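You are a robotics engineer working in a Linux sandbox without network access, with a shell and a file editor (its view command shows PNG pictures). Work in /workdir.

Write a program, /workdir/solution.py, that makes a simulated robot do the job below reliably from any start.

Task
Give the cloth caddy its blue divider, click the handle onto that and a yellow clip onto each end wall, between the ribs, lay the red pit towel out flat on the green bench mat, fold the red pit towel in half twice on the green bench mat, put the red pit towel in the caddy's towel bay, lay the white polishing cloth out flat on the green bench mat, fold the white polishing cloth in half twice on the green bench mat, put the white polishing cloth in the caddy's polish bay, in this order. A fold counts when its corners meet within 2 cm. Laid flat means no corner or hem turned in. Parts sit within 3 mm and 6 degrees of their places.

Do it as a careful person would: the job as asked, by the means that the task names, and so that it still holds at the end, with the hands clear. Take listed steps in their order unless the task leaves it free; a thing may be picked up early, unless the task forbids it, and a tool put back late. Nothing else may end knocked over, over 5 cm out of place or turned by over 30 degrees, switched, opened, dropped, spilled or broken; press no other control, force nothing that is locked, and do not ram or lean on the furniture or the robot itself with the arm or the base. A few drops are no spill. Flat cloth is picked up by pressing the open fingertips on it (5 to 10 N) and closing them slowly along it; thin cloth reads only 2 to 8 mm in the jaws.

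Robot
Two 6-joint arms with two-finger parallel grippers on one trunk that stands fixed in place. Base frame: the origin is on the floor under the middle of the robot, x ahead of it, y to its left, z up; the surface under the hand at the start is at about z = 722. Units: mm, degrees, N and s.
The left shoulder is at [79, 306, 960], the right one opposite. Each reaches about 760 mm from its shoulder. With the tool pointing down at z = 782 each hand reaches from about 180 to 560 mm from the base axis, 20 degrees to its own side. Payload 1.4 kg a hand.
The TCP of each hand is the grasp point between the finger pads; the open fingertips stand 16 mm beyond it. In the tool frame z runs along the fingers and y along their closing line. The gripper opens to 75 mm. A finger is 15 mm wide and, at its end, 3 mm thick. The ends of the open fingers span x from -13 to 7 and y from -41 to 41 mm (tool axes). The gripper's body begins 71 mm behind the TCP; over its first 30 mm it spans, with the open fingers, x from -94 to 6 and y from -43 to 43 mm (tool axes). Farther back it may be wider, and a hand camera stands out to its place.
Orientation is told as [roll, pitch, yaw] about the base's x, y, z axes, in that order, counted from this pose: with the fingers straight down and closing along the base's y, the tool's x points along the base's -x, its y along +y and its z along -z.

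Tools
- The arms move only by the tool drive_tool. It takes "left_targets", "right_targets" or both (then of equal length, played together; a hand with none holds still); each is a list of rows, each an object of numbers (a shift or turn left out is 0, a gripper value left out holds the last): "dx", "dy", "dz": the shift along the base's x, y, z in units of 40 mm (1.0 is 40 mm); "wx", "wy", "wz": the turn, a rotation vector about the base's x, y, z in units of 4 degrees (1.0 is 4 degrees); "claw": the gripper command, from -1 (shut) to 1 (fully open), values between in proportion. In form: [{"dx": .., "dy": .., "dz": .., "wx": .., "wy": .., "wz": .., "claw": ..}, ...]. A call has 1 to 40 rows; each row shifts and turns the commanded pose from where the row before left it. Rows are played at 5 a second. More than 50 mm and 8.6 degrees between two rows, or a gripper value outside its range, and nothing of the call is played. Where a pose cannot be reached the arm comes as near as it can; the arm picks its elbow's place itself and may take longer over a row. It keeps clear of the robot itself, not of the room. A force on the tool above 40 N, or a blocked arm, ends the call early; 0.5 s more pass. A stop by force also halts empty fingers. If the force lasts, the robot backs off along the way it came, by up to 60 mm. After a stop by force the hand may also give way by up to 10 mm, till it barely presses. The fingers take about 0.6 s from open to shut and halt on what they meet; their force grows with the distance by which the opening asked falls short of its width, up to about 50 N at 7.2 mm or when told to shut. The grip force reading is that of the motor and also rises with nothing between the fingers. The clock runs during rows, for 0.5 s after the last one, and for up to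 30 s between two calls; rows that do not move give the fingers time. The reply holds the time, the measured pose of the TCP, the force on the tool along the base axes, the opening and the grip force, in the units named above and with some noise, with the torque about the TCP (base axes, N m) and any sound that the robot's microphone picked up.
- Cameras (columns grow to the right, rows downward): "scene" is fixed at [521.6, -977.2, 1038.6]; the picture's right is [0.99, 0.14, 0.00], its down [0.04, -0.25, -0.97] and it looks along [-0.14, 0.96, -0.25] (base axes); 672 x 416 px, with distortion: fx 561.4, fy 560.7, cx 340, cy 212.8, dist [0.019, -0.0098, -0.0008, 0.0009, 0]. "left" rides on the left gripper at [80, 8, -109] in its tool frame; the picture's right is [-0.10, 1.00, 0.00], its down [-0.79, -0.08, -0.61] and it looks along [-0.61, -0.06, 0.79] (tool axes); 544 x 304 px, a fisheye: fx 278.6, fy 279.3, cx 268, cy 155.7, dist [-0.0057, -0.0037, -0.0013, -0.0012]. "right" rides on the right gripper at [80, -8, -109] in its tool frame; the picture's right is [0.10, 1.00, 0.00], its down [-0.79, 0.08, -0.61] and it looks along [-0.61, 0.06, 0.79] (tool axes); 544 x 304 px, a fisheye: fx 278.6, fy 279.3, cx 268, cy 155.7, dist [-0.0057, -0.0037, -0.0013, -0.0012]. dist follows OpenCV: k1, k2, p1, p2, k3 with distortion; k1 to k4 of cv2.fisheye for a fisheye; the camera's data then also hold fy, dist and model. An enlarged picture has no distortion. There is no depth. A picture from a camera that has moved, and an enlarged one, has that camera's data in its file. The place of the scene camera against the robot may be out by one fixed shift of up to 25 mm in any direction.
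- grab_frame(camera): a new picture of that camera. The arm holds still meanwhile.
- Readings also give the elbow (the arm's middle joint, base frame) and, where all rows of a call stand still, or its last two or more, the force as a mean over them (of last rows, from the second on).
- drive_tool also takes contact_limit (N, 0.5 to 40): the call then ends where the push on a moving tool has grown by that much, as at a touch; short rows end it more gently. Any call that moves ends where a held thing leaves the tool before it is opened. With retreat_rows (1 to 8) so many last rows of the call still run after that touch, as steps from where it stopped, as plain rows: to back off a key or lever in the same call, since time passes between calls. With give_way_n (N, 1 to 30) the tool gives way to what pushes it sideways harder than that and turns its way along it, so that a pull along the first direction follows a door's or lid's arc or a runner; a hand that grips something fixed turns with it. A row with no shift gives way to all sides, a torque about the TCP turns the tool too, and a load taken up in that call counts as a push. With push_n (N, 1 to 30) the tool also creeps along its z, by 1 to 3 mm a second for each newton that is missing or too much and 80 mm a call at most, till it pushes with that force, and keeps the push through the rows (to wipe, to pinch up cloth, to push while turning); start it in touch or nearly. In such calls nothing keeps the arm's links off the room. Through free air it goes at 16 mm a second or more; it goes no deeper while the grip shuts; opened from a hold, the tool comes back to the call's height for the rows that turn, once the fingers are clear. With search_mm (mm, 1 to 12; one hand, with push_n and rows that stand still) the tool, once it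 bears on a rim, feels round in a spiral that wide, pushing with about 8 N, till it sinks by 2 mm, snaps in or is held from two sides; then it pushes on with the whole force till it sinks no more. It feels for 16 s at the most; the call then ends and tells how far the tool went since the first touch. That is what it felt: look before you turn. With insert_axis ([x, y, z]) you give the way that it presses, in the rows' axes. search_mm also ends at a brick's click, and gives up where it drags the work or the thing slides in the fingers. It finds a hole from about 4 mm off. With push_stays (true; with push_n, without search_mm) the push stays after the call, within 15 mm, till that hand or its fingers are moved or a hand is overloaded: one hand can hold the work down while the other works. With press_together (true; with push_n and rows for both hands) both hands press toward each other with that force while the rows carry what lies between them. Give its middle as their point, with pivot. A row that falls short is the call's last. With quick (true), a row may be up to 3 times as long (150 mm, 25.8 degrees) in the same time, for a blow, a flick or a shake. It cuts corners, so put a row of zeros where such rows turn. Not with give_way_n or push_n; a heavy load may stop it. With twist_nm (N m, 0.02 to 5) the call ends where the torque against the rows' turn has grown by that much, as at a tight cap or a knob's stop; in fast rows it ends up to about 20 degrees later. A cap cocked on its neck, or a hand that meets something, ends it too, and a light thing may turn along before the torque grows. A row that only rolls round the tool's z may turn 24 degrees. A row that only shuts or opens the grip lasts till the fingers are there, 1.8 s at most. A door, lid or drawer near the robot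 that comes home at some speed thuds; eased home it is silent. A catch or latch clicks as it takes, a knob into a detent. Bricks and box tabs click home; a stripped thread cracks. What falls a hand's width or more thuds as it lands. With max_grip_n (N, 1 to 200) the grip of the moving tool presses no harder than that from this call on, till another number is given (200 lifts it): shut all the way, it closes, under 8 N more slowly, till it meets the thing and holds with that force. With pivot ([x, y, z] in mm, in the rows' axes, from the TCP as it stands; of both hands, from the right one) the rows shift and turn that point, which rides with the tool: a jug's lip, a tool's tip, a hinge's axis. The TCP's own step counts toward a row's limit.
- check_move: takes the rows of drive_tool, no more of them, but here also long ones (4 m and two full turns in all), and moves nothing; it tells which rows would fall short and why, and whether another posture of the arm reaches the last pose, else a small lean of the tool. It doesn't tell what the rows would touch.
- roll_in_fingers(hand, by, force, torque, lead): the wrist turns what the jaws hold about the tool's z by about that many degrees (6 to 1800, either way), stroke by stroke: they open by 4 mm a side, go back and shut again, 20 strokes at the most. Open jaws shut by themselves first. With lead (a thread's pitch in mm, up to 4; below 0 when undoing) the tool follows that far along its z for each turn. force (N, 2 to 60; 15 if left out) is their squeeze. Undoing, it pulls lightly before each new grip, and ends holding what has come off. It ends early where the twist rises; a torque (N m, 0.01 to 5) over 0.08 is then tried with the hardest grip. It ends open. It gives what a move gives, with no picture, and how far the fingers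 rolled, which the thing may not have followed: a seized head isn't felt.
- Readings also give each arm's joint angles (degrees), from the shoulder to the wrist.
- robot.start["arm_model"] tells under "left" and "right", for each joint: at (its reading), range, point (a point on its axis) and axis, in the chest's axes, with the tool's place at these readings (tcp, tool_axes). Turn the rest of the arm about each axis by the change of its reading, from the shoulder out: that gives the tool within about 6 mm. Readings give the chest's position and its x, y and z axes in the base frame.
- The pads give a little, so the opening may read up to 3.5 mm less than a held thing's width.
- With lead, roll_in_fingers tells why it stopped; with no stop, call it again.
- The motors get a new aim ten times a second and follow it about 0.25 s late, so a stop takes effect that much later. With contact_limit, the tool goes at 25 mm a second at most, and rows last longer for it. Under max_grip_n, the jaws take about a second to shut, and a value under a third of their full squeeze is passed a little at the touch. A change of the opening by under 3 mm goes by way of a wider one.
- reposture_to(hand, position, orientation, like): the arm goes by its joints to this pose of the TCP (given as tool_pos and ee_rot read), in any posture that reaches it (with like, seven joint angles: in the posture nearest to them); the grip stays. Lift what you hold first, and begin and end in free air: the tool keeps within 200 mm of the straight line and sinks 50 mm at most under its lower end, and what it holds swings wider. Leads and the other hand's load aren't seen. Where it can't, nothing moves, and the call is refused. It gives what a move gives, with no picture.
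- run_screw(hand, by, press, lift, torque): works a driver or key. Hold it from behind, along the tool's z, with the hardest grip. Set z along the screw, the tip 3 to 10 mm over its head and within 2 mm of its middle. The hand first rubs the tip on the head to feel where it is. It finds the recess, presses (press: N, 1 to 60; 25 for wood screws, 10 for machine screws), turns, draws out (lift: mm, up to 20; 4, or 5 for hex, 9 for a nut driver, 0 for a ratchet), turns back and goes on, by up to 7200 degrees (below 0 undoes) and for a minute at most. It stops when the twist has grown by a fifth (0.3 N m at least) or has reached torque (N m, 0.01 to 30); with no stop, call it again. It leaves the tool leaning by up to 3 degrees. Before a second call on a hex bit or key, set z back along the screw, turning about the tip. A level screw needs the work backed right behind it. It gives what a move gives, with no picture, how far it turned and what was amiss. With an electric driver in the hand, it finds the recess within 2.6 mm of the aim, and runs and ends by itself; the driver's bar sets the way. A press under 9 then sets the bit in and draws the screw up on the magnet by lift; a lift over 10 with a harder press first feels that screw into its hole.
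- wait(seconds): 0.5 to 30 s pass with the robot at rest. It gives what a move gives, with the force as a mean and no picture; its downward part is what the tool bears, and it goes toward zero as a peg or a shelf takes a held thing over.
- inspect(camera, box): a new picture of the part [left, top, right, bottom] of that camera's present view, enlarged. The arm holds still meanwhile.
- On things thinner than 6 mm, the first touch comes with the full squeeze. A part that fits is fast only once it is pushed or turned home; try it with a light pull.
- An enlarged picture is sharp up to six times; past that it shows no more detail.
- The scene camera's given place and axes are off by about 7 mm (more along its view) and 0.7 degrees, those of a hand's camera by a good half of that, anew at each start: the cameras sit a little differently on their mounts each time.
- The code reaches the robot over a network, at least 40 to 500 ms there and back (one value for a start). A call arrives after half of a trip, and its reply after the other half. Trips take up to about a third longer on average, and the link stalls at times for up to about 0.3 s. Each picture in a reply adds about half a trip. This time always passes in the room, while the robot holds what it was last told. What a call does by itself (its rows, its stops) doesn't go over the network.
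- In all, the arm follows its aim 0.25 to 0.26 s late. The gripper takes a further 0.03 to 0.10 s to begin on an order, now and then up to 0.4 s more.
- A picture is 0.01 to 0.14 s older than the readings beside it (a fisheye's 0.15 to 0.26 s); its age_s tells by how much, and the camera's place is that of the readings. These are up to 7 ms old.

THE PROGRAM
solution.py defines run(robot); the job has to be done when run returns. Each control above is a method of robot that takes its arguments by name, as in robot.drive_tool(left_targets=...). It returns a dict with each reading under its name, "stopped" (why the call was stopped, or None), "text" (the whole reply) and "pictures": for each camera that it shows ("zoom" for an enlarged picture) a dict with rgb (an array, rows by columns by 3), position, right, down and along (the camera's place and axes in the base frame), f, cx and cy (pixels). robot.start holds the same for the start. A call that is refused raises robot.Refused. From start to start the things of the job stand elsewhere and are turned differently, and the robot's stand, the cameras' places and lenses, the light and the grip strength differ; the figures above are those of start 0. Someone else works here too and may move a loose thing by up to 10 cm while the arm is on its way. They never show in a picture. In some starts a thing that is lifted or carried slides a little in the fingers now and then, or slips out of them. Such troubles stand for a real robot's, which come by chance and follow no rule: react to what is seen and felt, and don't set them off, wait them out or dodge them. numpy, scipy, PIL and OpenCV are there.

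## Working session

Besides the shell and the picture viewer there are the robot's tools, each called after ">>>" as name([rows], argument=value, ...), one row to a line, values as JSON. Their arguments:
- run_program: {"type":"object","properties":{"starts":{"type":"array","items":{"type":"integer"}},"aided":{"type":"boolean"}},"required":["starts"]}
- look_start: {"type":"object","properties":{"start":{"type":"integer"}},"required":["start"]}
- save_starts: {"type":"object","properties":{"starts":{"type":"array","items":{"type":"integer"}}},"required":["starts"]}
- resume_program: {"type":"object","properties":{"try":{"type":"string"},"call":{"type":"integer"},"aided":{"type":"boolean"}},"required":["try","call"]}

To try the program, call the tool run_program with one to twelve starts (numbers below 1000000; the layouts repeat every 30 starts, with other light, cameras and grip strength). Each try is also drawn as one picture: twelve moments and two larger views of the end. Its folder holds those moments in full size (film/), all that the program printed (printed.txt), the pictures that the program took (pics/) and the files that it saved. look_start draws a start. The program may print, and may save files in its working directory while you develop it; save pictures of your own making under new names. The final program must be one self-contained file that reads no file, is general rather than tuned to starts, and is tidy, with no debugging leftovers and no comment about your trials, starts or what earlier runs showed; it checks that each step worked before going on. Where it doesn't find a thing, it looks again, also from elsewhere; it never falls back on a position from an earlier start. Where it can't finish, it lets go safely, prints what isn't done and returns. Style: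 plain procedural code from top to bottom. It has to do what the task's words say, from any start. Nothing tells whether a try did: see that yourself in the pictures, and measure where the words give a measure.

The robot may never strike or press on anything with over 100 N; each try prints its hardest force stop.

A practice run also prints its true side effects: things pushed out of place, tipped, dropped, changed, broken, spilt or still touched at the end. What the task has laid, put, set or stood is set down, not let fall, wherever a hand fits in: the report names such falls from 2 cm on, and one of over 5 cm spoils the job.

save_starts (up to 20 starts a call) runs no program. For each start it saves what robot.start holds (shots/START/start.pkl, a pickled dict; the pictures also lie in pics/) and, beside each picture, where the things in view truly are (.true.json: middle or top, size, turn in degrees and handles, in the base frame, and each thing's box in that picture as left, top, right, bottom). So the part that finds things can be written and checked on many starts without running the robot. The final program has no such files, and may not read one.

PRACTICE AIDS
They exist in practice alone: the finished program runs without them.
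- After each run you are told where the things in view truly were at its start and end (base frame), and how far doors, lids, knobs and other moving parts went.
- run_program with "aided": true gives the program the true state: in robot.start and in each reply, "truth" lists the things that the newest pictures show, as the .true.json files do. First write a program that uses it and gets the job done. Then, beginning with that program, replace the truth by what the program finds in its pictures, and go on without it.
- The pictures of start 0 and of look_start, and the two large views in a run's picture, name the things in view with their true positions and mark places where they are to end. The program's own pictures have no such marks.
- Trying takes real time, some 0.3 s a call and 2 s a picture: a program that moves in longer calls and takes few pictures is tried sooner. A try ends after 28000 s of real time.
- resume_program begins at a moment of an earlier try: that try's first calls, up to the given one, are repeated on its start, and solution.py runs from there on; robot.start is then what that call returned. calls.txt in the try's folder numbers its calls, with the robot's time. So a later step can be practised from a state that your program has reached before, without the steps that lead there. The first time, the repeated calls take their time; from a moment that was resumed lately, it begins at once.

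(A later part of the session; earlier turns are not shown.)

```bash
cd /workdir && wc src/*.py && cat build.sh && cat src/a_motion.py
```

```text
   437   2439  18467 src/a_motion.py
   405   2537  19848 src/b_vision.py
   469   2960  23527 src/c_parts.py
   664   4643  36003 src/d_cloth.py
    97    375   6286 src/dbg.py
    92    198   4781 src/e2.py
    30     68   1936 src/e3.py
     6     14    402 src/e4.py
    27     61   1813 src/e5.py
    25     62   1560 src/e6.py
    55    133   3803 src/e7.py
    63    165   4175 src/e8.py
    18     43   1547 src/e9.py
    98    367   5420 src/p0_base.py
    11     49    563 src/y_begin.py
  2497  14114 130131 total
#!/bin/bash
# ./build.sh e3  -> experiment ; ./build.sh -> final
cd /workdir/src
if [ -n "$1" ]; then cat [a-d]_*.py y_*.py dbg.py $1.py > ../solution.py; else cat [a-d]_*.py y_*.py z_*.py > ../solution.py; fi
"""Assembles the cloth caddy, then lays out, folds and stows the towel and the polishing cloth.

Lengths are in mm, angles in degrees. A pose is a pair (position, rotation matrix) in the base frame.
"""
import cv2
import numpy as np
from scipy.linalg import block_diag
from scipy.spatial.transform import Rotation

# ---------------------------------------------------------------- geometry

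UP = np.array([0.0, 0.0, 1.0])
FLAT = np.array([1.0, 1.0, 0.0])
S = {}  # what the program knows at present; filled by begin()


def turn(vector):
    return cv2.Rodrigues(np.radians(np.array(vector, float)))[0]


def yaw(angle):
    return turn([0, 0, angle])


def turn_vector(rotation):
    return Rotation.from_matrix(rotation).as_rotvec(degrees=True)


def length(vector):
    return np.linalg.norm(vector, axis=-1)


def unit(vector):
    vector = np.asarray(vector, float)
    return vector / (length(vector)[..., None] + 1e-12)


def bearing(vector):
    return np.degrees(np.arctan2(vector[1], vector[0]))


def wrap(angle, period=360):
    return (angle + period / 2) % period - period / 2


def place(pose, points):
    """From a pose's own frame to the frame that the pose is given in."""
    return pose[0] + np.asarray(points, float) @ pose[1].T


def local(pose, points):
    return (np.asarray(points, float) - pose[0]) @ pose[1]


def compose(a, b):
    return place(a, b[0]), a[1] @ b[1]


def invert(pose):
    return -pose[0] @ pose[1], pose[1].T


def raised(pose, height):
    return pose[0] + height * UP, pose[1]


def shifted(pose, shift):
    return pose[0] + shift, pose[1]


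def pivoted(pose, point, vector):
    """A pose turned about a point."""
    return point + turn(vector) @ (pose[0] - point), turn(vector) @ pose[1]


def at_height(point, z):
    return np.array([point[0], point[1], z], float)


# ---------------------------------------------------------------- the arms

SIDE = {'left': 1, 'right': -1}
DOWN = np.diag([-1.0, 1.0, -1.0])
TIP = np.array([4.0, 0.0, 16.0])  # the fingertips, in the tool frame
UPPER_ARM, FOREARM, WRIST, ELBOW_BEND = 264.0, 252.2, 74.0, np.radians(13.77)
FLANGE = np.array([44.06, 0.0, 166.3])
JOINT_LOW = np.array([-143, -83, 42, -83, 7, -113])
JOINT_HIGH = np.array([143, 113, 170, 83, 173, 113])
DEAD_BAND = np.array([0.5, 1.1, 0.95, 0.83, 0.84, 0.85])  # how far friction and play keep a joint behind its command
PLAY = np.array([0.2, 0.06, 0.05, 0.08, 0.12, 0.2])
RATTLE = np.array([0.2, 0.1, 0.1, 0.25, 0.3, 0.3])
STIFFNESS = np.array([80.0, 80.0, 80.0, 10.0, 10.0, 10.0])  # N m per radian
# The room that the robot keeps round an arm, as balls: link (upper arm, forearm, wrist, tool), place on it and radius.
BALLS = np.array([[0, 0, 0, 10, 70], [0, 0, 0, -100, 52], [1, -35, 0, -200, 58], [1, -35, 0, -140, 42], [1, -35, 0, -80, 40],
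                  [1, 0, 0, 0, 54], [1, 29, 0, 28, 43], [2, -67, 0, -4, 38], [2, -25, 0, 0, 38], [2, 20, 0, -10, 40],
                  [3, -44, 0, -110, 36], [3, -90, 50, -68, 15], [3, -90, -50, -68, 15], [3, -80, 0, -76, 22], [3, -12, 63, -66, 11],
                  [3, -12, -63, -66, 11], [3, 84, 0, -124, 17], [3, 40, 0, -112, 12], [3, -35, 45, -22, 14], [3, -35, -45, -22, 14],
                  [3, -4, 0, -4, 36]], float)
TABLE = 722.0
CLEAR = TABLE + 128  # a TCP this high passes over everything on the bench

# Calibration, estimated from the pictures. For each arm: joint offsets (6), the camera's shift and turn on its
# mount (6), the arm base's shift and turn (6) and sag (3). For the mat and the caddy: x, y and yaw.
SLOT = {'left': slice(0, 21), 'right': slice(21, 42), 'mat': slice(42, 45), 'caddy': slice(45, 48)}
ARM_GUESS = np.r_[0, -0.5, 0.2, np.zeros(13), -0.55, 0, 0.04, 0.07, 0.42]
ARM_SPREAD = np.r_[0.6, 0.8, 1, 2.4, 1.4, 2.7, 3, 3, 3.7, [0.35] * 3, 5, 3, 3, 0.3, 0.5, 0.4, 0.03, 0.1, 0.3]


def arm_base(hand):
    return np.array([60.0, 300.0 * SIDE[hand], 960.0])


def forward(hand, joints):
    swing, shoulder, elbow, wrist, roll, spin = np.radians(joints)
    out = np.array([np.cos(swing), np.sin(swing), 0])
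    side = np.array([-out[1], out[0], 0])
    pitch = shoulder + elbow + wrist
    links = np.array([UPPER_ARM, FOREARM, WRIST])
    slopes = np.array([shoulder, shoulder + elbow - ELBOW_BEND, pitch])
    centre = arm_base(hand) + out * (20 + links @ np.sin(slopes)) + UP * (links @ np.cos(slopes))
    ahead = out * np.sin(pitch) + UP * np.cos(pitch)
    x = out * np.cos(pitch) - UP * np.sin(pitch)
    y = side * np.sin(roll) - ahead * np.cos(roll)
    rotation = np.column_stack([x * np.cos(spin) + y * np.sin(spin), y * np.cos(spin) - x * np.sin(spin),
                                ahead * np.sin(roll) + side * np.cos(roll)])
    return centre + rotation @ FLANGE, rotation


def inverse(hand, pose):
    """Joint angles for a pose; the elbow comes out straight if the pose is too far away."""
    centre = pose[0] - pose[1] @ FLANGE - arm_base(hand)
    swing = np.arctan2(centre[1], centre[0])
    out = np.array([np.cos(swing), np.sin(swing), 0])
    side = np.array([-out[1], out[0], 0])
    z = pose[1][:, 2]
    pitch = np.arctan2(z @ out, z[2]) % (2 * np.pi)
    radius, height = centre @ out - 20 - WRIST * np.sin(pitch), centre[2] - WRIST * np.cos(pitch)
    bend = np.arccos(max(-1, min(1, (radius ** 2 + height ** 2 - UPPER_ARM ** 2 - FOREARM ** 2) / (2 * UPPER_ARM * FOREARM))))
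    shoulder = np.arctan2(radius, height) - np.arctan2(FOREARM * np.sin(bend), UPPER_ARM + FOREARM * np.cos(bend))
    roll = np.arccos(max(-1, min(1, z @ side)))
    x = out * np.cos(pitch) - UP * np.sin(pitch)
    y = side * np.sin(roll) - (out * np.sin(pitch) + UP * np.cos(pitch)) * np.cos(roll)
    spin = np.arctan2(y @ pose[1][:, 0], x @ pose[1][:, 0])
    return np.degrees([swing, shoulder, bend + ELBOW_BEND, pitch - shoulder - bend - ELBOW_BEND, roll, spin])


def joint_error(errors, joints):
    """By how much the true joint angles exceed the motors' readings."""
    _, shoulder, elbow, wrist, roll, _ = np.radians(joints)
    on_wrist = (0.74 + 0.6 * np.sin(roll)) * np.sin(shoulder + elbow + wrist)
    on_elbow = on_wrist + 4.5 * np.sin(shoulder + elbow - ELBOW_BEND)
    error = errors[:6].copy()
    error[1:4] += errors[18:21] * [on_elbow + 7.9 * np.sin(shoulder), on_elbow, on_wrist]
    return error


def base_error(hand, errors):
    rotation = turn(errors[15:18])
    shift = errors[12:15] + [4.4 * errors[3], 2.2 * errors[4], 0]  # wrist offsets turn the hand more than they move its tips
    return arm_base(hand) + shift - rotation @ arm_base(hand), rotation


def errors_of(hand):
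    return S['calibration'][SLOT[hand]]


def reading(hand):
    rotation = Rotation.from_euler('xyz', S['reply'][hand + '_ee_rot'], degrees=True).as_matrix()
    return np.array(S['reply'][hand + '_tool_pos'], float), rotation @ DOWN


def opening(hand):
    return S['reply'][hand + '_opening']


def true_joints(hand, read, errors):
    joints = inverse(hand, read)
    return joints + joint_error(errors, joints) - PLAY * np.tanh((inverse(hand, S['command'][hand]) - joints) / 0.3)


def true_pose(hand, read, errors):
    return compose(base_error(hand, errors), forward(hand, true_joints(hand, read, errors)))


def tool(hand):
    """Where the TCP truly is."""
    return true_pose(hand, reading(hand), errors_of(hand))


def joints_for(hand, pose):
    return inverse(hand, compose(invert(base_error(hand, errors_of(hand))), pose))


def pose_at(hand, joints):
    return compose(base_error(hand, errors_of(hand)), forward(hand, joints))


def goal(hand):
    """Where the TCP will be after the moves planned so far."""
    return pose_at(hand, S['goal'][hand])


def reserve(hand, pose):
    """The least distance of a joint from the end of its useful range; below zero the pose is out of reach."""
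    joints = joints_for(hand, pose)
    return min((joints - JOINT_LOW).min(), (JOINT_HIGH - joints).min())


def arm_balls(hand, joints):
    """The centres of the balls that fill an arm."""
    swing, shoulder, elbow, wrist = joints[:4]
    point, links = arm_base(hand) + 20 * yaw(swing)[:, 0], []
    for span, slope in ((UPPER_ARM, shoulder), (FOREARM, shoulder + elbow - np.degrees(ELBOW_BEND)), (WRIST, shoulder + elbow + wrist)):
        rotation = yaw(swing) @ turn([0, slope, 0])
        point = point + span * rotation[:, 2]
        links.append((point, rotation))
    links.append(forward(hand, joints))
    return np.vstack([place(link, BALLS[BALLS[:, 0] == index, 1:4]) for index, link in enumerate(links)])


def balls_at(hand, pose):
    joints = joints_for(hand, pose)
    return arm_balls(hand, joints - joint_error(errors_of(hand), joints))


def arms_apart(left, right):
    """The gaps between all balls of the left arm and all of the right."""
    return length(left[..., :, None, :] - right[..., None, :, :]) - BALLS[:, 4:] - BALLS[:, 4]


def trunk_room(balls):
    """How far an arm stays from the beam that crosses the robot's trunk."""
    return (length(np.maximum(np.abs(balls - [0, 0, 831.5]) - [162, 420, 29.5], 0)) - BALLS[:, 4])[2:].min()


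def aim(point, heading, tilt):
    """The pose with the fingertips at a point, leaning so that they point along a heading, with the jaws level."""
    rotation = yaw(heading) @ turn([0, -tilt, 0]) @ DOWN
    return point - rotation @ TIP, rotation


def outward(hand, point):
    return bearing(point - arm_base(hand))


def leaning(hand, point, rotation):
    """The pose with the fingertips at a point that the arm reaches with the least lean and spin away from a rotation."""
    across, poses = yaw(outward(hand, point))[:, 1], []
    for lean in sorted(range(-60, 90, 3), key=abs):
        turned = turn(-lean * across) @ rotation
        spin = S['goal'][hand][5] + wrap(joints_for(hand, (point - turned @ TIP, turned))[5] - S['goal'][hand][5])
        turned = turned @ yaw(np.clip(spin, -104, 104) - spin)
        poses.append((point - turned @ TIP, turned))
        if reserve(hand, poses[-1]) > 4:
            return poses[-1]
    return max(poses, key=lambda pose: reserve(hand, pose))


def reach(hand, point, tilt=0):
    return leaning(hand, point, aim(point, outward(hand, point), tilt)[1])


# ---------------------------------------------------------------- moving

def forget_command(hand):
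    """After a stop the robot takes the place where the hand stands as its new command."""
    S['command'][hand] = reading(hand)
    S['goal'][hand] = true_joints(hand, reading(hand), errors_of(hand))
    S['lead'][hand], S['trim'][hand] = np.zeros(6), np.zeros(6)
    S['push'][hand] = np.zeros(3)


def levers(hand, joints, point=TIP):
    """How a point of the tool moves with each joint, in mm a degree."""
    at = place(forward(hand, joints), point)
    return np.array([place(forward(hand, joints + step), point) - at for step in np.eye(6) * 0.01]) / 0.01


def queue_row(hand):
    """Queues the command that takes the joints to their goal against friction and makes them give the push."""
    joints = S['goal'][hand]
    command = joints - joint_error(errors_of(hand), joints) + S['lead'][hand] + S['trim'][hand]
    if S['push'][hand].any():
        torques = np.degrees(levers(hand, joints)) @ S['push'][hand] / 1000
        command += np.degrees(torques / STIFFNESS)
    S['queue'][hand].append((forward(hand, np.clip(command, JOINT_LOW - [4, 4, 20, 4, 4, 4], JOINT_HIGH + 4)), S['claw'][hand]))


def route(hand, pose, count):
    """Joint angles along the straight line to a pose, or straight through joint space if that line can't be held."""
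    start, first, last = goal(hand), S['goal'][hand], joints_for(hand, pose)
    swing = turn_vector(pose[1] @ start[1].T)
    shares = np.arange(count + 1) / count
    path = np.array([joints_for(hand, (start[0] + share * (pose[0] - start[0]), turn(share * swing) @ start[1])) for share in shares])
    low, high = np.min([JOINT_LOW, first, last], 0) - 2, np.max([JOINT_HIGH, first, last], 0) + 2
    if (path < low).any() or (path > high).any() or np.abs(np.diff(path, axis=0)).max() > 30:
        path = first + shares[:, None] * (last - first)
    return path[1:]


def rows_needed(hand, pose, step):
    swing = max(length(turn_vector(pose[1] @ goal(hand)[1].T)), abs(joints_for(hand, pose)[5] - S['goal'][hand][5]) * 0.8)
    return int(max(length(pose[0] - goal(hand)[0]) / step, swing / 7)) + 1


def plan(hand, pose=None, claw=None, step=35, rows=None, push=None):
    """Queues a move (step: mm a row). The opening and the force on what the tips touch change evenly along it."""
    pose = pose or goal(hand)
    count = rows or rows_needed(hand, pose, step)
    for index, joints in enumerate(route(hand, pose, count)):
        S['lead'][hand] = np.clip(S['lead'][hand] + (joints - S['goal'][hand]) * DEAD_BAND / 0.2, -DEAD_BAND, DEAD_BAND)
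        S['goal'][hand] = joints
        if claw is not None:
            S['claw'][hand] += (claw - S['claw'][hand]) / (count - index)
        if push is not None:
            S['push'][hand] = S['push'][hand] + (push - S['push'][hand]) / (count - index)
        queue_row(hand)


def pause(hand, rows):
    for _ in range(rows):
        queue_row(hand)


def plan_together(poses, step=35, **options):
    """Queues moves of one or both hands that begin and end at the same time."""
    longest = max(len(queue) for queue in S['queue'].values())
    count = max(rows_needed(hand, pose, step) for hand, pose in poses.items())
    for hand, pose in poses.items():
        pause(hand, longest - len(S['queue'][hand]))
        plan(hand, pose, rows=count, **options)


def stagger():
    """Delays one hand's queued moves by as few rows as keep the arms apart."""
    if not all(S['queue'].values()):
        return
    rows = {hand: [(S['command'][hand], S['queue'][hand][0][1])] + S['queue'][hand] for hand in SIDE}
    left, right = (np.array([arm_balls(hand, inverse(hand, pose)) for pose, _ in rows[hand]]) for hand in SIDE)
    room, ticks, best = arms_apart(left[:, None], right).min(axis=(2, 3)), np.arange(len(left) + len(right)), (-np.inf, 0)
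    for delay in range(-len(left), len(right) + 1):
        gaps = room[np.clip(ticks - max(delay, 0), 0, len(left) - 1), np.clip(ticks + min(delay, 0), 0, len(right) - 1)]
        best = max(best, (min(gaps.min(), 35) - 0.3 * abs(delay), delay))
    for hand in SIDE:
        S['queue'][hand][:0] = rows[hand][:1] * max(0, best[1] * SIDE[hand])


def play():
    """Runs the queued moves. Tells whether they ran to their end."""
    hands = [hand for hand in SIDE if S['queue'][hand]]
    rows = {hand: [] for hand in hands}
    for index in range(max(len(queue) for queue in S['queue'].values())):
        steps = {}
        for hand in hands:
            pose, claw = S['queue'][hand][min(index, len(S['queue'][hand]) - 1)]
            steps[hand] = pose[0] - S['command'][hand][0], turn_vector(pose[1] @ S['command'][hand][1].T), claw
            S['command'][hand] = pose
        parts = 1 + int(max(max(length(shift) / 49.5, length(swing) / 8.5) for shift, swing, _ in steps.values()))
        for hand, (shift, swing, claw) in steps.items():
            values = np.r_[shift / 40 / parts, swing / 4 / parts, np.clip(claw / 37.5 - 1, -1, 1)]
            rows[hand] += [dict(zip(('dx', 'dy', 'dz', 'wx', 'wy', 'wz', 'claw'), values.tolist()))] * parts
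    S['queue'] = {hand: [] for hand in SIDE}
    for first in range(0, len(rows[hands[0]]) if hands else 0, 40):
        S['reply'] = S['robot'].drive_tool(**{hand + '_targets': rows[hand][first:first + 40] for hand in hands})
        S['snaps'] += 'snap' in S['reply']['text'] or 'click' in S['reply']['text']
        if S['reply']['stopped'] or 'out of reach' in S['reply']['text']:
            for hand in hands:
                forget_command(hand)
            return False
    return True


def travel(hand, pose, claw=None, height=CLEAR):
    """Queues a move that rises clear, crosses over and comes down to a pose."""
    start = goal(hand)
    if length((pose[0] - start[0]) * FLAT) > 12 or length(turn_vector(pose[1] @ start[1].T)) > 10:
        if start[0][2] < height - 5:
            plan(hand, raised(start, height - start[0][2]))
            pause(hand, 1)
        S['trim'][hand] = np.zeros(6)
        plan(hand, raised(pose, max(0, height - pose[0][2])), claw, step=42)
    plan(hand, pose, claw, step=25)


def tips(hand):
    return place(tool(hand), TIP)


def relax(hand):
    """Queues a row that takes all force off the hand where it stands."""
    S['goal'][hand] = joints_for(hand, tool(hand))
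    S['lead'][hand], S['trim'][hand], S['push'][hand] = np.zeros(6), np.zeros(6), np.zeros(3)
    queue_row(hand)


def dip(hand, depth, rows):
    """Queues a move down by the shoulder alone, which leaves the other joints as they stand."""
    change = -depth / levers(hand, S['goal'][hand])[1, 2]
    S['lead'][hand][1] = np.sign(change) * DEAD_BAND[1]
    for _ in range(rows):
        S['goal'][hand] = S['goal'][hand] + [0, change / rows, 0, 0, 0, 0]
        queue_row(hand)


def hover(hand, pose, height):
    """Queues a move to where a dip by a height ends in a pose."""
    target = joints_for(hand, pose)
    target[1] += height / levers(hand, target)[1, 2]
    plan(hand, pose_at(hand, target), step=7)
    pause(hand, 1)


def line_up(hand, pose, point=TIP, tolerance=0.9):
    """Lets the wrist make up for the other joints' friction, until a dip would take a point of the tool to its place in a pose.

    Tells whether it stood nearly right from the first."""
    target = joints_for(hand, pose)
    lever = levers(hand, target, point)
    sway = length(lever - lever[1] * lever[:, 2:] / lever[1, 2])
    urge, misses = np.zeros(6), []
    while play() and len(misses) < 7:
        joints = joints_for(hand, tool(hand))
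        steps = np.linalg.solve(lever[[1, 3, 4]].T, (target - joints) @ lever)[1:]
        misses.append((np.abs(steps) * sway[3:5]).max())
        note('line', steps * sway[3:5])
        if misses[-1] <= tolerance + 0.3 * (len(misses) == 1):
            return len(misses) == 1
        for joint, step in zip((3, 4), steps):
            if abs(step) * sway[joint] > tolerance:
                way = np.sign(step)
                urge[joint] = urge[joint] * 1.3 + 0.14 * way if urge[joint] * way > 0 else 0.01 * way
                S['lead'][hand][joint] = way * DEAD_BAND[joint]
                S['trim'][hand][joint] = np.clip(joints[joint] + step + urge[joint] - S['goal'][hand][joint], -3.5, 3.5)
        pause(hand, 1)
    return False
```

```bash
cd /workdir && sed -n 1,420p src/d_cloth.py
```

```text
# ---------------------------------------------------------------- seeing cloth

CELL = 1.5  # the size of a pixel in a cloth's map
EAST, NORTH = np.array([1.0, 0.0, 0.0]), np.array([0.0, 1.0, 0.0])
V = dict(span=36, margin=7, force=6, release='iron', back=0, stroke=10, shut=0)
TOWEL = {'name': 'red pit towel', 'colour': 'red', 'side': 260.0, 'layer': 6.0, 'bay': 'towel'}
POLISHER = {'name': 'white polishing cloth', 'colour': 'white', 'side': 258.0, 'layer': 2.0, 'bay': 'polish'}


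def on_mat(x, y, height=0.0):
    return place(frame('mat'), [x, y, MAT_TOP + height])


def work_spot():
    """The place on the mat for the middle of an open cloth, where both hands reach it best."""
    return on_mat(np.clip(418 - frame('mat')[0][0], -24, 24), 8)


def cloth_evidence(view, cloth, grid):
    """Above zero where the line of sight to a point of a grid meets the cloth."""
    evidence = sample(tint(view, cloth['colour']), project(view, grid))
    behind = sight_crossing(view, grid, TABLE)
    evidence[local(frame('mat'), behind)[..., 0] < -MAT[0] / 2 - 28] = -1
    evidence[over_caddy(view, grid, RIM, 9) | over_caddy(view, grid, TABLE, 7)] = -1
    if cloth['colour'] == 'white':
        evidence[sample(np.float32(cover(view, place(S['holder'][0], box_corners(S['holder'][1])))), project(view, grid)) > 0] = -1
    return evidence


def map_cloth(view, cloth, centre):
    """The cloth as a view shows it from above: its outline, its area and each point's depth inside it. None if it isn't there."""
    grid = ground(centre, 330, CELL)
    evidence = cloth_evidence(view, cloth, grid)
    wood = np.uint8((sample(tint(view, 'wood'), project(view, grid)) > 0) | (sample(tint(view, 'green'), project(view, grid)) > 0))
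    wood = cv2.morphologyEx(wood, cv2.MORPH_OPEN, np.ones((7, 7)))
    if not wood.any():
        return None
    bench = cv2.fillConvexPoly(np.zeros_like(wood), cv2.convexHull(cv2.findNonZero(wood)), 1)
    mask = cv2.morphologyEx(np.uint8(evidence > 0) * bench, cv2.MORPH_OPEN, cv2.getStructuringElement(cv2.MORPH_CROSS, (3, 3)))
    contours = cv2.findContours(cv2.morphologyEx(mask, cv2.MORPH_CLOSE, np.ones((5, 5))), cv2.RETR_EXTERNAL, cv2.CHAIN_APPROX_NONE)[0]
    contour = max(contours, key=cv2.contourArea, default=None)
    if contour is None or cv2.contourArea(contour) * CELL ** 2 < 0.1 * cloth['side'] ** 2:
        return None
    mask = cv2.drawContours(np.zeros_like(mask), [contour], 0, 1, -1)
    outline = grid[contour[::-1, 0, 1], contour[::-1, 0, 0]]
    outline = (np.roll(outline, 1, 0) + 2 * outline + np.roll(outline, -1, 0)) / 4
    run = np.r_[0, np.cumsum(length(np.diff(outline, axis=0)))]
    outline = np.column_stack([np.interp(np.arange(run[-1]), run, axis) for axis in outline.T])
    unseen = cv2.dilate(np.uint8(np.isnan(evidence)), np.ones((5, 5)))
    light = cv2.GaussianBlur(np.log(np.nan_to_num(sample(view['rgb'].sum(2), project(view, grid))) + 10), (0, 0), 0.7)
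    return {'grid': grid, 'depth': cv2.distanceTransform(mask, cv2.DIST_L2, 5) * CELL, 'outline': outline, 'view': view,
            'creases': cv2.morphologyEx(light, cv2.MORPH_BLACKHAT, np.ones((7, 7))),
            'middle': grid[mask > 0].mean(0), 'open': mask.sum() * (CELL / cloth['side']) ** 2, 'whole': (unseen & mask).sum() < 12}


def depth_at(shape, points):
    cells = np.clip(((points - shape['grid'][0, 0])[..., :2] / CELL).round().astype(int), 0, len(shape['grid']) - 1)
    return shape['depth'][cells[..., 1], cells[..., 0]]


def see_cloth(cloth, near, layers=1):
    """Maps the cloth from above with the right camera, searching the bench for it if need be."""
    for centre in [near, on_mat(70, -250), on_mat(0, 0), on_mat(230, -120), on_mat(-60, -280)]:
        shape = None
        for height in (435 - 45 * layers, 420, 460):
            park('left')
            travel('right', sight_pose('right', centre, height, slant=0.13), 75)
            stagger()
            view = look('right', BELOW)
            loosen('mat', 0.5)
            locate(view, 7, ('mat',), 0.4)
            shape = map_cloth(view, cloth, at_height(centre, MAT_TOP + 1 + layers * cloth['layer'] / 2))
            if not shape or shape['whole'] and length((shape['middle'] - centre) * FLAT) < 110:
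                break
            centre = at_height(shape['middle'], MAT_TOP)
        if shape:
            note_shape(cloth, shape)
            return shape
    raise RuntimeError(f"the {cloth['name']} was not found")


def bends(outline, reach):
    """By how much the outline turns at each point, judged over a length to either side."""
    before, after = outline - np.roll(outline, reach, 0), np.roll(outline, -reach, 0) - outline
    return wrap(bearing(after.T) - bearing(before.T))


def cloth_tips(shape):
    """The outline's points, each with how much it looks like one of the cloth's own corners, from 0 to 1."""
    outline = shape['outline']
    near, far = bends(outline, 8), bends(outline, 26)
    strength, found = near + far, []
    for index in np.argsort(-strength):
        if strength[index] < 65 or len(found) == 7:
            break
        if all(abs(wrap(index - tip['index'], len(outline))) > 24 for tip in found):
            creases = shape['creases'][(length(shape['grid'] - outline[index]) < 50) & (shape['depth'] > 5)]
            roughness = np.sqrt(creases @ creases / (len(creases) + 1))
            odds = np.exp(0.063 * min(near[index], 85) - 0.02 * abs(far[index] - 90) - 5) / (roughness + 0.01) ** 0.65
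            found.append({'index': index, 'point': outline[index], 'likeness': odds / (1 + odds),
                          'inward': unit(outline[index - 26] + outline[(index + 26) % len(outline)] - 2 * outline[index])})
    return found


def four_sides(shape, ahead=EAST):
    """The corners of the four-sided figure that best follows the outline, and how far the outline strays from it.

    Facing ahead, the corners run: far left, near left, near right, far right."""
    outline = shape['outline']
    corners = np.c_[cv2.boxPoints(cv2.minAreaRect(np.float32(outline[:, :2]))), [MAT_TOP] * 4]
    corners = corners[np.argsort(bearing((corners - corners.mean(0)).T))]
    corners = max((np.roll(corners, shift, 0) for shift in range(4)), key=lambda order: unit(order[0] - order[1]) @ ahead)
    for _ in range(3):
        ways = np.roll(corners, -1, 0) - corners
        across = np.cross(unit(ways)[:, None], outline - corners[:, None])[..., 2]
        along = ((outline - corners[:, None]) * ways[:, None]).sum(2) / length(ways)[:, None] ** 2
        lines = []
        for side in range(4):
            points = outline[(np.abs(across).argmin(0) == side) & (np.abs(along[side] - 0.5) < 0.42), :2]
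            if len(points) < 10:
                return corners, np.inf
            dx, dy, x, y = cv2.fitLine(np.float32(points), cv2.DIST_HUBER, 0, 0.01, 0.01)[:, 0]
            lines.append([dy, -dx, dx * y - dy * x])
        crossings = np.cross(np.roll(lines, 1, 0), lines).astype(float)
        if np.abs(crossings[:, 2]).min() < 0.5:
            return corners, np.inf
        corners = np.c_[crossings[:, :2] / crossings[:, 2:], [MAT_TOP] * 4]
    blunt = length((outline - corners[:, None]) * FLAT).min(1).max()
    return corners, max(np.abs(across).min(0).max(), 0.7 * blunt)


def outermost(shape, corners):
    """The points of the outline that reach farthest toward the corners of a four-sided figure."""
    outward = unit(corners - np.roll(corners, 1, 0)) + unit(corners - np.roll(corners, -1, 0))
    return shape['outline'][(shape['outline'] @ outward.T).argmax(0)]


def sides_of(corners):
    return length(np.roll(corners, -1, 0) - corners)


# ---------------------------------------------------------------- holding cloth

def obstacles():
    return caddy_walls() + fitted_parts() + [S['holder']]


def strain(hand, pose, shape, boxes):
    """A cost that grows as a pose nears the arm's limits, the robot's trunk or a thing on the bench. Also gives the arm's balls."""
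    balls, points = balls_at(hand, pose), place(pose, shape)
    room = clearance(points, boxes) if points[:, 2].min() < TABLE + 90 else 99
    return max(0, 3 - reserve(hand, pose)) ** 2 + max(0, 14 - trunk_room(balls)) ** 2 + 4 * max(0, 7 - room) ** 2, balls


def crowding(left, right):
    return (np.maximum(0, 26 - arms_apart(left, right)) ** 3).sum(axis=(-1, -2)) ** (2 / 3) / 3


def upper_hand(hand, gap):
    points = hand_points(hand, gap)
    return points[points[:, 2] < 2][::2]


def touches(hand, inner, outer):
    """The ways to set the open fingertips down on two points, each with its cost."""
    gap, found = length(outer - inner) - 3, []
    shape, boxes = upper_hand(hand, gap), obstacles()
    for side in (1, -1):
        across = side * unit(outer - inner)
        down = unit(across * across[2] - UP)
        for tilt in (0, 12, 22, 30, 36, 40, 44, 48, 52, -12, -24):
            rotation = turn(-tilt * across) @ np.column_stack([np.cross(across, down), across, down])
            pose = (inner + outer) / 2 - rotation @ TIP, rotation
            if reserve(hand, pose) > -6:
                cost, balls = strain(hand, pose, shape, boxes)
                if cost < 90:
                    found.append({'hand': hand, 'inner': inner, 'outer': outer, 'side': side, 'pose': pose, 'gap': gap,
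                                  'cost': cost / 20 + max(tilt, -2 * tilt) / 30, 'balls': balls + (inner - outer) * [0.6, 0.6, 0]})
    return found


def best_pair(lefts, rights):
    """The cheapest pinch for each hand such that the arms stay apart, and their cost."""
    if not lefts or not rights:
        return np.inf, None
    lefts, rights = (sorted(found, key=lambda pinch: pinch['cost'])[:70] for found in (lefts, rights))
    balls, costs = np.array([pinch['balls'] for pinch in rights]), np.array([pinch['cost'] for pinch in rights])
    gaps = np.array([arms_apart(pinch['balls'], balls).min(axis=(1, 2)) for pinch in lefts])
    costs = np.where(gaps > 12, (np.maximum(0, 45 - gaps) / 14) ** 2 + costs + [[pinch['cost']] for pinch in lefts], np.inf)
    left, right = np.unravel_index(costs.argmin(), costs.shape)
    return costs.min(), [lefts[left], rights[right]] if costs.min() < np.inf else None


def roomy(ends, gap=24):
    """Poses with the fingertips at the given points, turned from the given rotations as far as makes room. Also gives the strain left."""
    poses = {hand: leaning(hand, *ends[hand]) for hand in ends}
    shapes, boxes = {hand: upper_hand(hand, max(gap, S['claw'][hand])) for hand in ends}, obstacles()
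    states = {hand: strain(hand, poses[hand], shapes[hand], boxes) if hand in ends else (0, balls_at(hand, goal(hand))) for hand in SIDE}
    cost = states['left'][0] + states['right'][0] + crowding(states['left'][1], states['right'][1])
    for _ in range(30):
        best = cost - 2, None, None
        for hand in ends if cost > 4 else ():
            for axis in np.r_[np.eye(3), -np.eye(3)]:
                pose = pivoted(poses[hand], ends[hand][0], 4 * axis)
                trial = dict(states, **{hand: strain(hand, pose, shapes[hand], boxes)})
                total = trial['left'][0] + trial['right'][0] + crowding(trial['left'][1], trial['right'][1])
                if total < best[0]:
                    best = total, dict(poses, **{hand: pose}), trial
        if not best[1]:
            break
        cost, poses, states = best
    return poses, cost


def carry_cloth(ends, step=35, claw=None, push=None):
    """Queues straight moves of the fingertips to points; each hand takes up the given rotation as nearly as it can."""
    last, _ = roomy(ends)
    count = max(rows_needed(hand, last[hand], step) for hand in ends)
    longest = max(len(queue) for queue in S['queue'].values())
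    for hand in ends:
        pause(hand, longest - len(S['queue'][hand]))
    for rest in range(count, 0, -1):
        poses = last if rest == 1 else roomy({hand: (((rest - 1) * place(goal(hand), TIP) + ends[hand][0]) / rest,
                                                     pose_at(hand, ((rest - 1) * S['goal'][hand] + joints_for(hand, last[hand])) / rest)[1]) for hand in ends})[0]
        for hand, pose in poses.items():
            plan(hand, pose, None if claw is None else S['claw'][hand] + (claw - S['claw'][hand]) / rest, rows=1,
                 push=None if push is None else S['push'][hand] + (push - S['push'][hand]) / rest)


def shift_hands(hands, shift, step=35, **options):
    carry_cloth({hand: (place(goal(hand), TIP) + shift, goal(hand)[1]) for hand in hands}, step, **options)


def has_cloth(hand):
    return S['claw'][hand] + 0.5 < opening(hand) < 30


def approach(pinches):
    """Brings the open hands over their pinches, and a hand that has none out of the way. Tells whether they got there."""
    poses = {pinch['hand']: pinch['pose'] for pinch in pinches}
    apart = {hand: pivoted(raised(pose, 105), arm_base(hand), 7 * SIDE[hand] * (len(poses) - 1) * UP) for hand, pose in poses.items()}
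    ends = {hand: (place(pose, TIP), pose[1]) for hand, pose in apart.items()}
    above = roomy(ends)[0] if len(ends) == 2 else {hand: leaning(hand, *end) for hand, end in ends.items()}
    for pinch in pinches:
        travel(pinch['hand'], above[pinch['hand']], pinch['gap'])
    for hand in SIDE.keys() - poses.keys():
        park(hand)
    stagger()
    for height, step in ((66, 30), (26, 22), (12, 8)):
        carry_cloth({hand: (place(pose, TIP) + height * UP, pose[1]) for hand, pose in poses.items()}, step)
    plan_together({hand: raised(pose, 10) for hand, pose in poses.items()})
    return play()


def press_on(pinches, exact):
    """Queues setting the fingertips down on the cloth, from just over their places."""
    for pinch in pinches:
        hand, pose = pinch['hand'], pinch['pose']
        if exact:
            hover(hand, pose, 8)
            line_up(hand, pose, tolerance=1.1)
        else:
            plan(hand, shifted(pose, 0.6 * (place(pose, TIP) - tips(hand)).clip(-6, 6) * FLAT), rows=2)
    for pinch in pinches:
        hand, level = pinch['hand'], place(pinch['pose'], TIP)[2]
        if exact:
            dip(hand, tips(hand)[2] - level, 2)
        plan(hand, raised(goal(hand), 0.6 * (MAT_TOP - level)), rows=2, push=-pinch.get('force', V['force']) * UP)


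def pinch_up(pinches, exact=False):
    """Presses the open fingertips on the cloth, closes them along it and lifts a little. Tells whether every hand has cloth."""
    todo = pinches if approach(pinches) else []
    for again in (False, True) if todo else ():
        if again:
            todo = [dict(pinch, force=9, pose=shifted(pinch['pose'], 5 * pinch['inward'])) for pinch in todo]
            for pinch in todo:
                plan(pinch['hand'], claw=min(75, pinch['gap'] + 10), rows=2)
                plan(pinch['hand'], raised(pinch['pose'], 18), rows=2)
            play()
        press_on(todo, exact)
        for pinch in todo:
            hand = pinch['hand']
            plan(hand, shifted(goal(hand), pinch['shift'] * (pinch['inner'] - pinch['outer']) * FLAT / 2), V['shut'], rows=int(3 + todo[0]['gap'] / 8))
            pause(hand, 2)
        if not play():
            plan_together({pinch['hand']: goal(pinch['hand']) for pinch in todo}, push=-5 * UP)
            pause(todo[0]['hand'], 3)
            play()
        note_pinch('shut', todo)
        for pinch in todo:
            relax(pinch['hand'])
            plan(pinch['hand'], raised(goal(pinch['hand']), 16), rows=2)
        play()
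        note_pinch('lifted', todo)
        todo = [pinch for pinch in todo if not has_cloth(pinch['hand'])]
        if not todo:
            return True
    drop_cloth([pinch['hand'] for pinch in pinches])
    return False


def drop_cloth(hands, gap=26, away=np.zeros(3)):
    """Opens hands that hold cloth close over the bench, and lifts them away."""
    for hand in hands:
        plan(hand, claw=max(gap, opening(hand) + 14 * has_cloth(hand)), rows=2)
        pause(hand, 1)
    shift_hands(hands, away + 14 * UP, 12)
    shift_hands(hands, 50 * UP, 26)
    play()


def carried(hands):
    """Runs the queued carrying. If it is cut short, sets the cloth down over the mat and tells so."""
    if play():
        return True
    middle = np.mean([tips(hand) for hand in hands], 0)
    shift_hands(hands, at_height(work_spot() + [-50, 20, 0], max(middle[2], MAT_TOP + 200)) - middle, 25)
    play()
    shift_hands(hands, (MAT_TOP + 50 - min(tips(hand)[2] for hand in hands)) * UP, 25)
    play()
    drop_cloth(hands, 40)
    return False


def upright(rotation):
    """The rotation with its lean taken out."""
    return turn(unit(np.cross(rotation[:, 2], -UP)) * np.degrees(np.arccos(np.clip(-rotation[2, 2], -1, 1)))) @ rotation


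def lay(ends, way, drop, drag):
    """Lays cloth that hangs by a drop down along a way, so that the fingertips end as given (point, rotation)."""
    for back, height, step in ((drop + drag, drop + 30, 35), (drop + drag, drop + 16, 5), (drop + drag - 60, drop - 22, 22), (30, 42, 26), (0, 0, 16)):
        carry_cloth({hand: (at_height(point - way * back, max(MAT_TOP + height, point[2])), rotation) for hand, (point, rotation) in ends.items()}, step)
    return carried(list(ends))


def smooth_out(pinches, way, level, stroke):
    """Undoes pinches that have been brought just over their places: the fingers open along the cloth and stroke it flat."""
    hands, gap = [pinch['hand'] for pinch in pinches], min(75, max(pinch['gap'] for pinch in pinches) + 6)
    note_held('placed', pinches)
    if V['release'] == 'plain':
        carry_cloth({hand: (at_height(place(goal(hand), TIP) - V['back'] * way, level + 4), goal(hand)[1]) for hand in hands}, 7)
        shift_hands(hands, 8 * way, 4, claw=gap)
        return drop_cloth(hands, gap)
    carry_cloth({hand: (at_height(place(goal(hand), TIP) - V['back'] * way, level), goal(hand)[1]) for hand in hands}, 7, push=-2 * UP)
    outward = {pinch['hand']: goal(pinch['hand'])[1][:, 1] * pinch['side'] * FLAT for pinch in pinches}
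    carry_cloth({hand: (place(goal(hand), TIP) + (out - 2 * min(0, out @ way) * way) * gap / 2, goal(hand)[1]) for hand, out in outward.items()}, 4, claw=gap)
    shift_hands(hands, (stroke + V['back']) * way, 8)
    shift_hands(hands, 5 * UP, push=np.zeros(3))
    drop_cloth(hands, gap)


# ---------------------------------------------------------------- laying cloth out flat

def pinch_point(shape, target, across, margin):
    """The point nearest to a target at which both open fingertips stand on the cloth, or None."""
    points = ground(at_height(target, MAT_TOP), 57, CELL).reshape(-1, 3)
    points = points[np.minimum(depth_at(shape, points + across), depth_at(shape, points - across)) >= margin]
    return points[length(points - target).argmin()] if len(points) else None


def tip_pinches(hand, shape, tip):
    """The ways for a hand to pinch up a tip of the cloth."""
    found = []
    for angle in range(-75, 91, 15):
        across = yaw(angle) @ tip['inward'] * V['span'] / 2
        point = pinch_point(shape, tip['point'], across, V['margin'])
        for pinch in [] if point is None else touches(hand, point + across, point - across):
            found.append(dict(pinch, tip=tip['point'], inward=tip['inward'], shift=min(1, 1.4 * np.cos(np.radians(angle))),
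                              cost=pinch['cost'] + length(point - tip['point']) / 15))
    return found


def cheapest(cloth, pinches):
    if not pinches:
        raise RuntimeError(f"the {cloth['name']} lies out of reach")
    return min(pinches, key=lambda pinch: pinch['cost'])


def pull_in(cloth, shape):
    """Draws the cloth's nearest corner onto the mat, where the left hand reaches it."""
    pinch = cheapest(cloth, [dict(pinch, cost=pinch['cost'] - 5 * tip['likeness'] - pinch['shift'] + length(tip['point'] - on_mat(0, 400)) / 25)
                             for tip in cloth_tips(shape) for pinch in tip_pinches('right', shape, tip)])
    target = on_mat(np.clip(local(frame('mat'), pinch['inner'])[0] / 2 - 65, -80, 50), 20, 14)
    way = unit((target - pinch['inner']) * FLAT)
    rotation = yaw(np.clip(wrap(bearing(way) - bearing(-pinch['inward'])), -60, 60)) @ upright(pinch['pose'][1])
    if pinch_up([pinch]):
        shift_hands(['right'], 25 * UP + 25 * way)
        carry_cloth({'right': (target - 30 * way + 15 * UP, rotation)}, 30)
        carry_cloth({'right': (target, rotation)}, 16)
        if carried(['right']):
            smooth_out([pinch], way, MAT_TOP + 3, 5)


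def drag_out(cloth, shape):
    """Lifts the cloth by one tip with the right hand and trails it out across the mat. A corner hangs lowest and lands first."""
    pinch = cheapest(cloth, [dict(pinch, cost=pinch['cost'] - 4 * tip['likeness'] - pinch['shift'] - length(tip['point'] - shape['middle']) / 25)
                             for tip in cloth_tips(shape) for pinch in tip_pinches('right', shape, tip)])
    if not pinch_up([pinch]):
        return
    way = frame('mat')[1] @ yaw(-38)[:, 0]
    rotation = yaw(wrap(bearing(way) - bearing(pinch['inward']), 180)) @ upright(pinch['pose'][1])
    carry_cloth({'right': (at_height((pinch['tip'] + shape['middle']) / 2, MAT_TOP + 290), upright(pinch['pose'][1]))})
    if lay({'right': (work_spot() + 175 * way + 18 * UP, rotation)}, way, 1.41 * cloth['side'] - 50, 10):
        drop_cloth(['right'], 36, 22 * way)


def hem_merit(cloth, shape, tips_seen, first, second):
    """How likely two tips are to be the ends of one hem, and how clean and long that is."""
    count, apart = len(shape['outline']), length(first['point'] - second['point'])
    arc, share = wrap(second['index'] - first['index'], count), apart / cloth['side']
    between = sum(tip['likeness'] for tip in tips_seen if 0 < wrap(tip['index'] - first['index'], count) / arc < 1)
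    corners = first['likeness'] * second['likeness'] + 0.25 * max(first['likeness'], second['likeness'])
    return corners * np.interp(share, [0.3, 0.9, 0.99, 1.05, 1.2, 1.5], [0.25, 0.75, 1, 1, 0.1, 0.05]) / (between + min(abs(arc) / apart, 2))


def choose_corners(cloth, shape):
    """The pinches on the two tips that are likeliest to be the ends of one hem, or None."""
    tips_seen = cloth_tips(shape)
```

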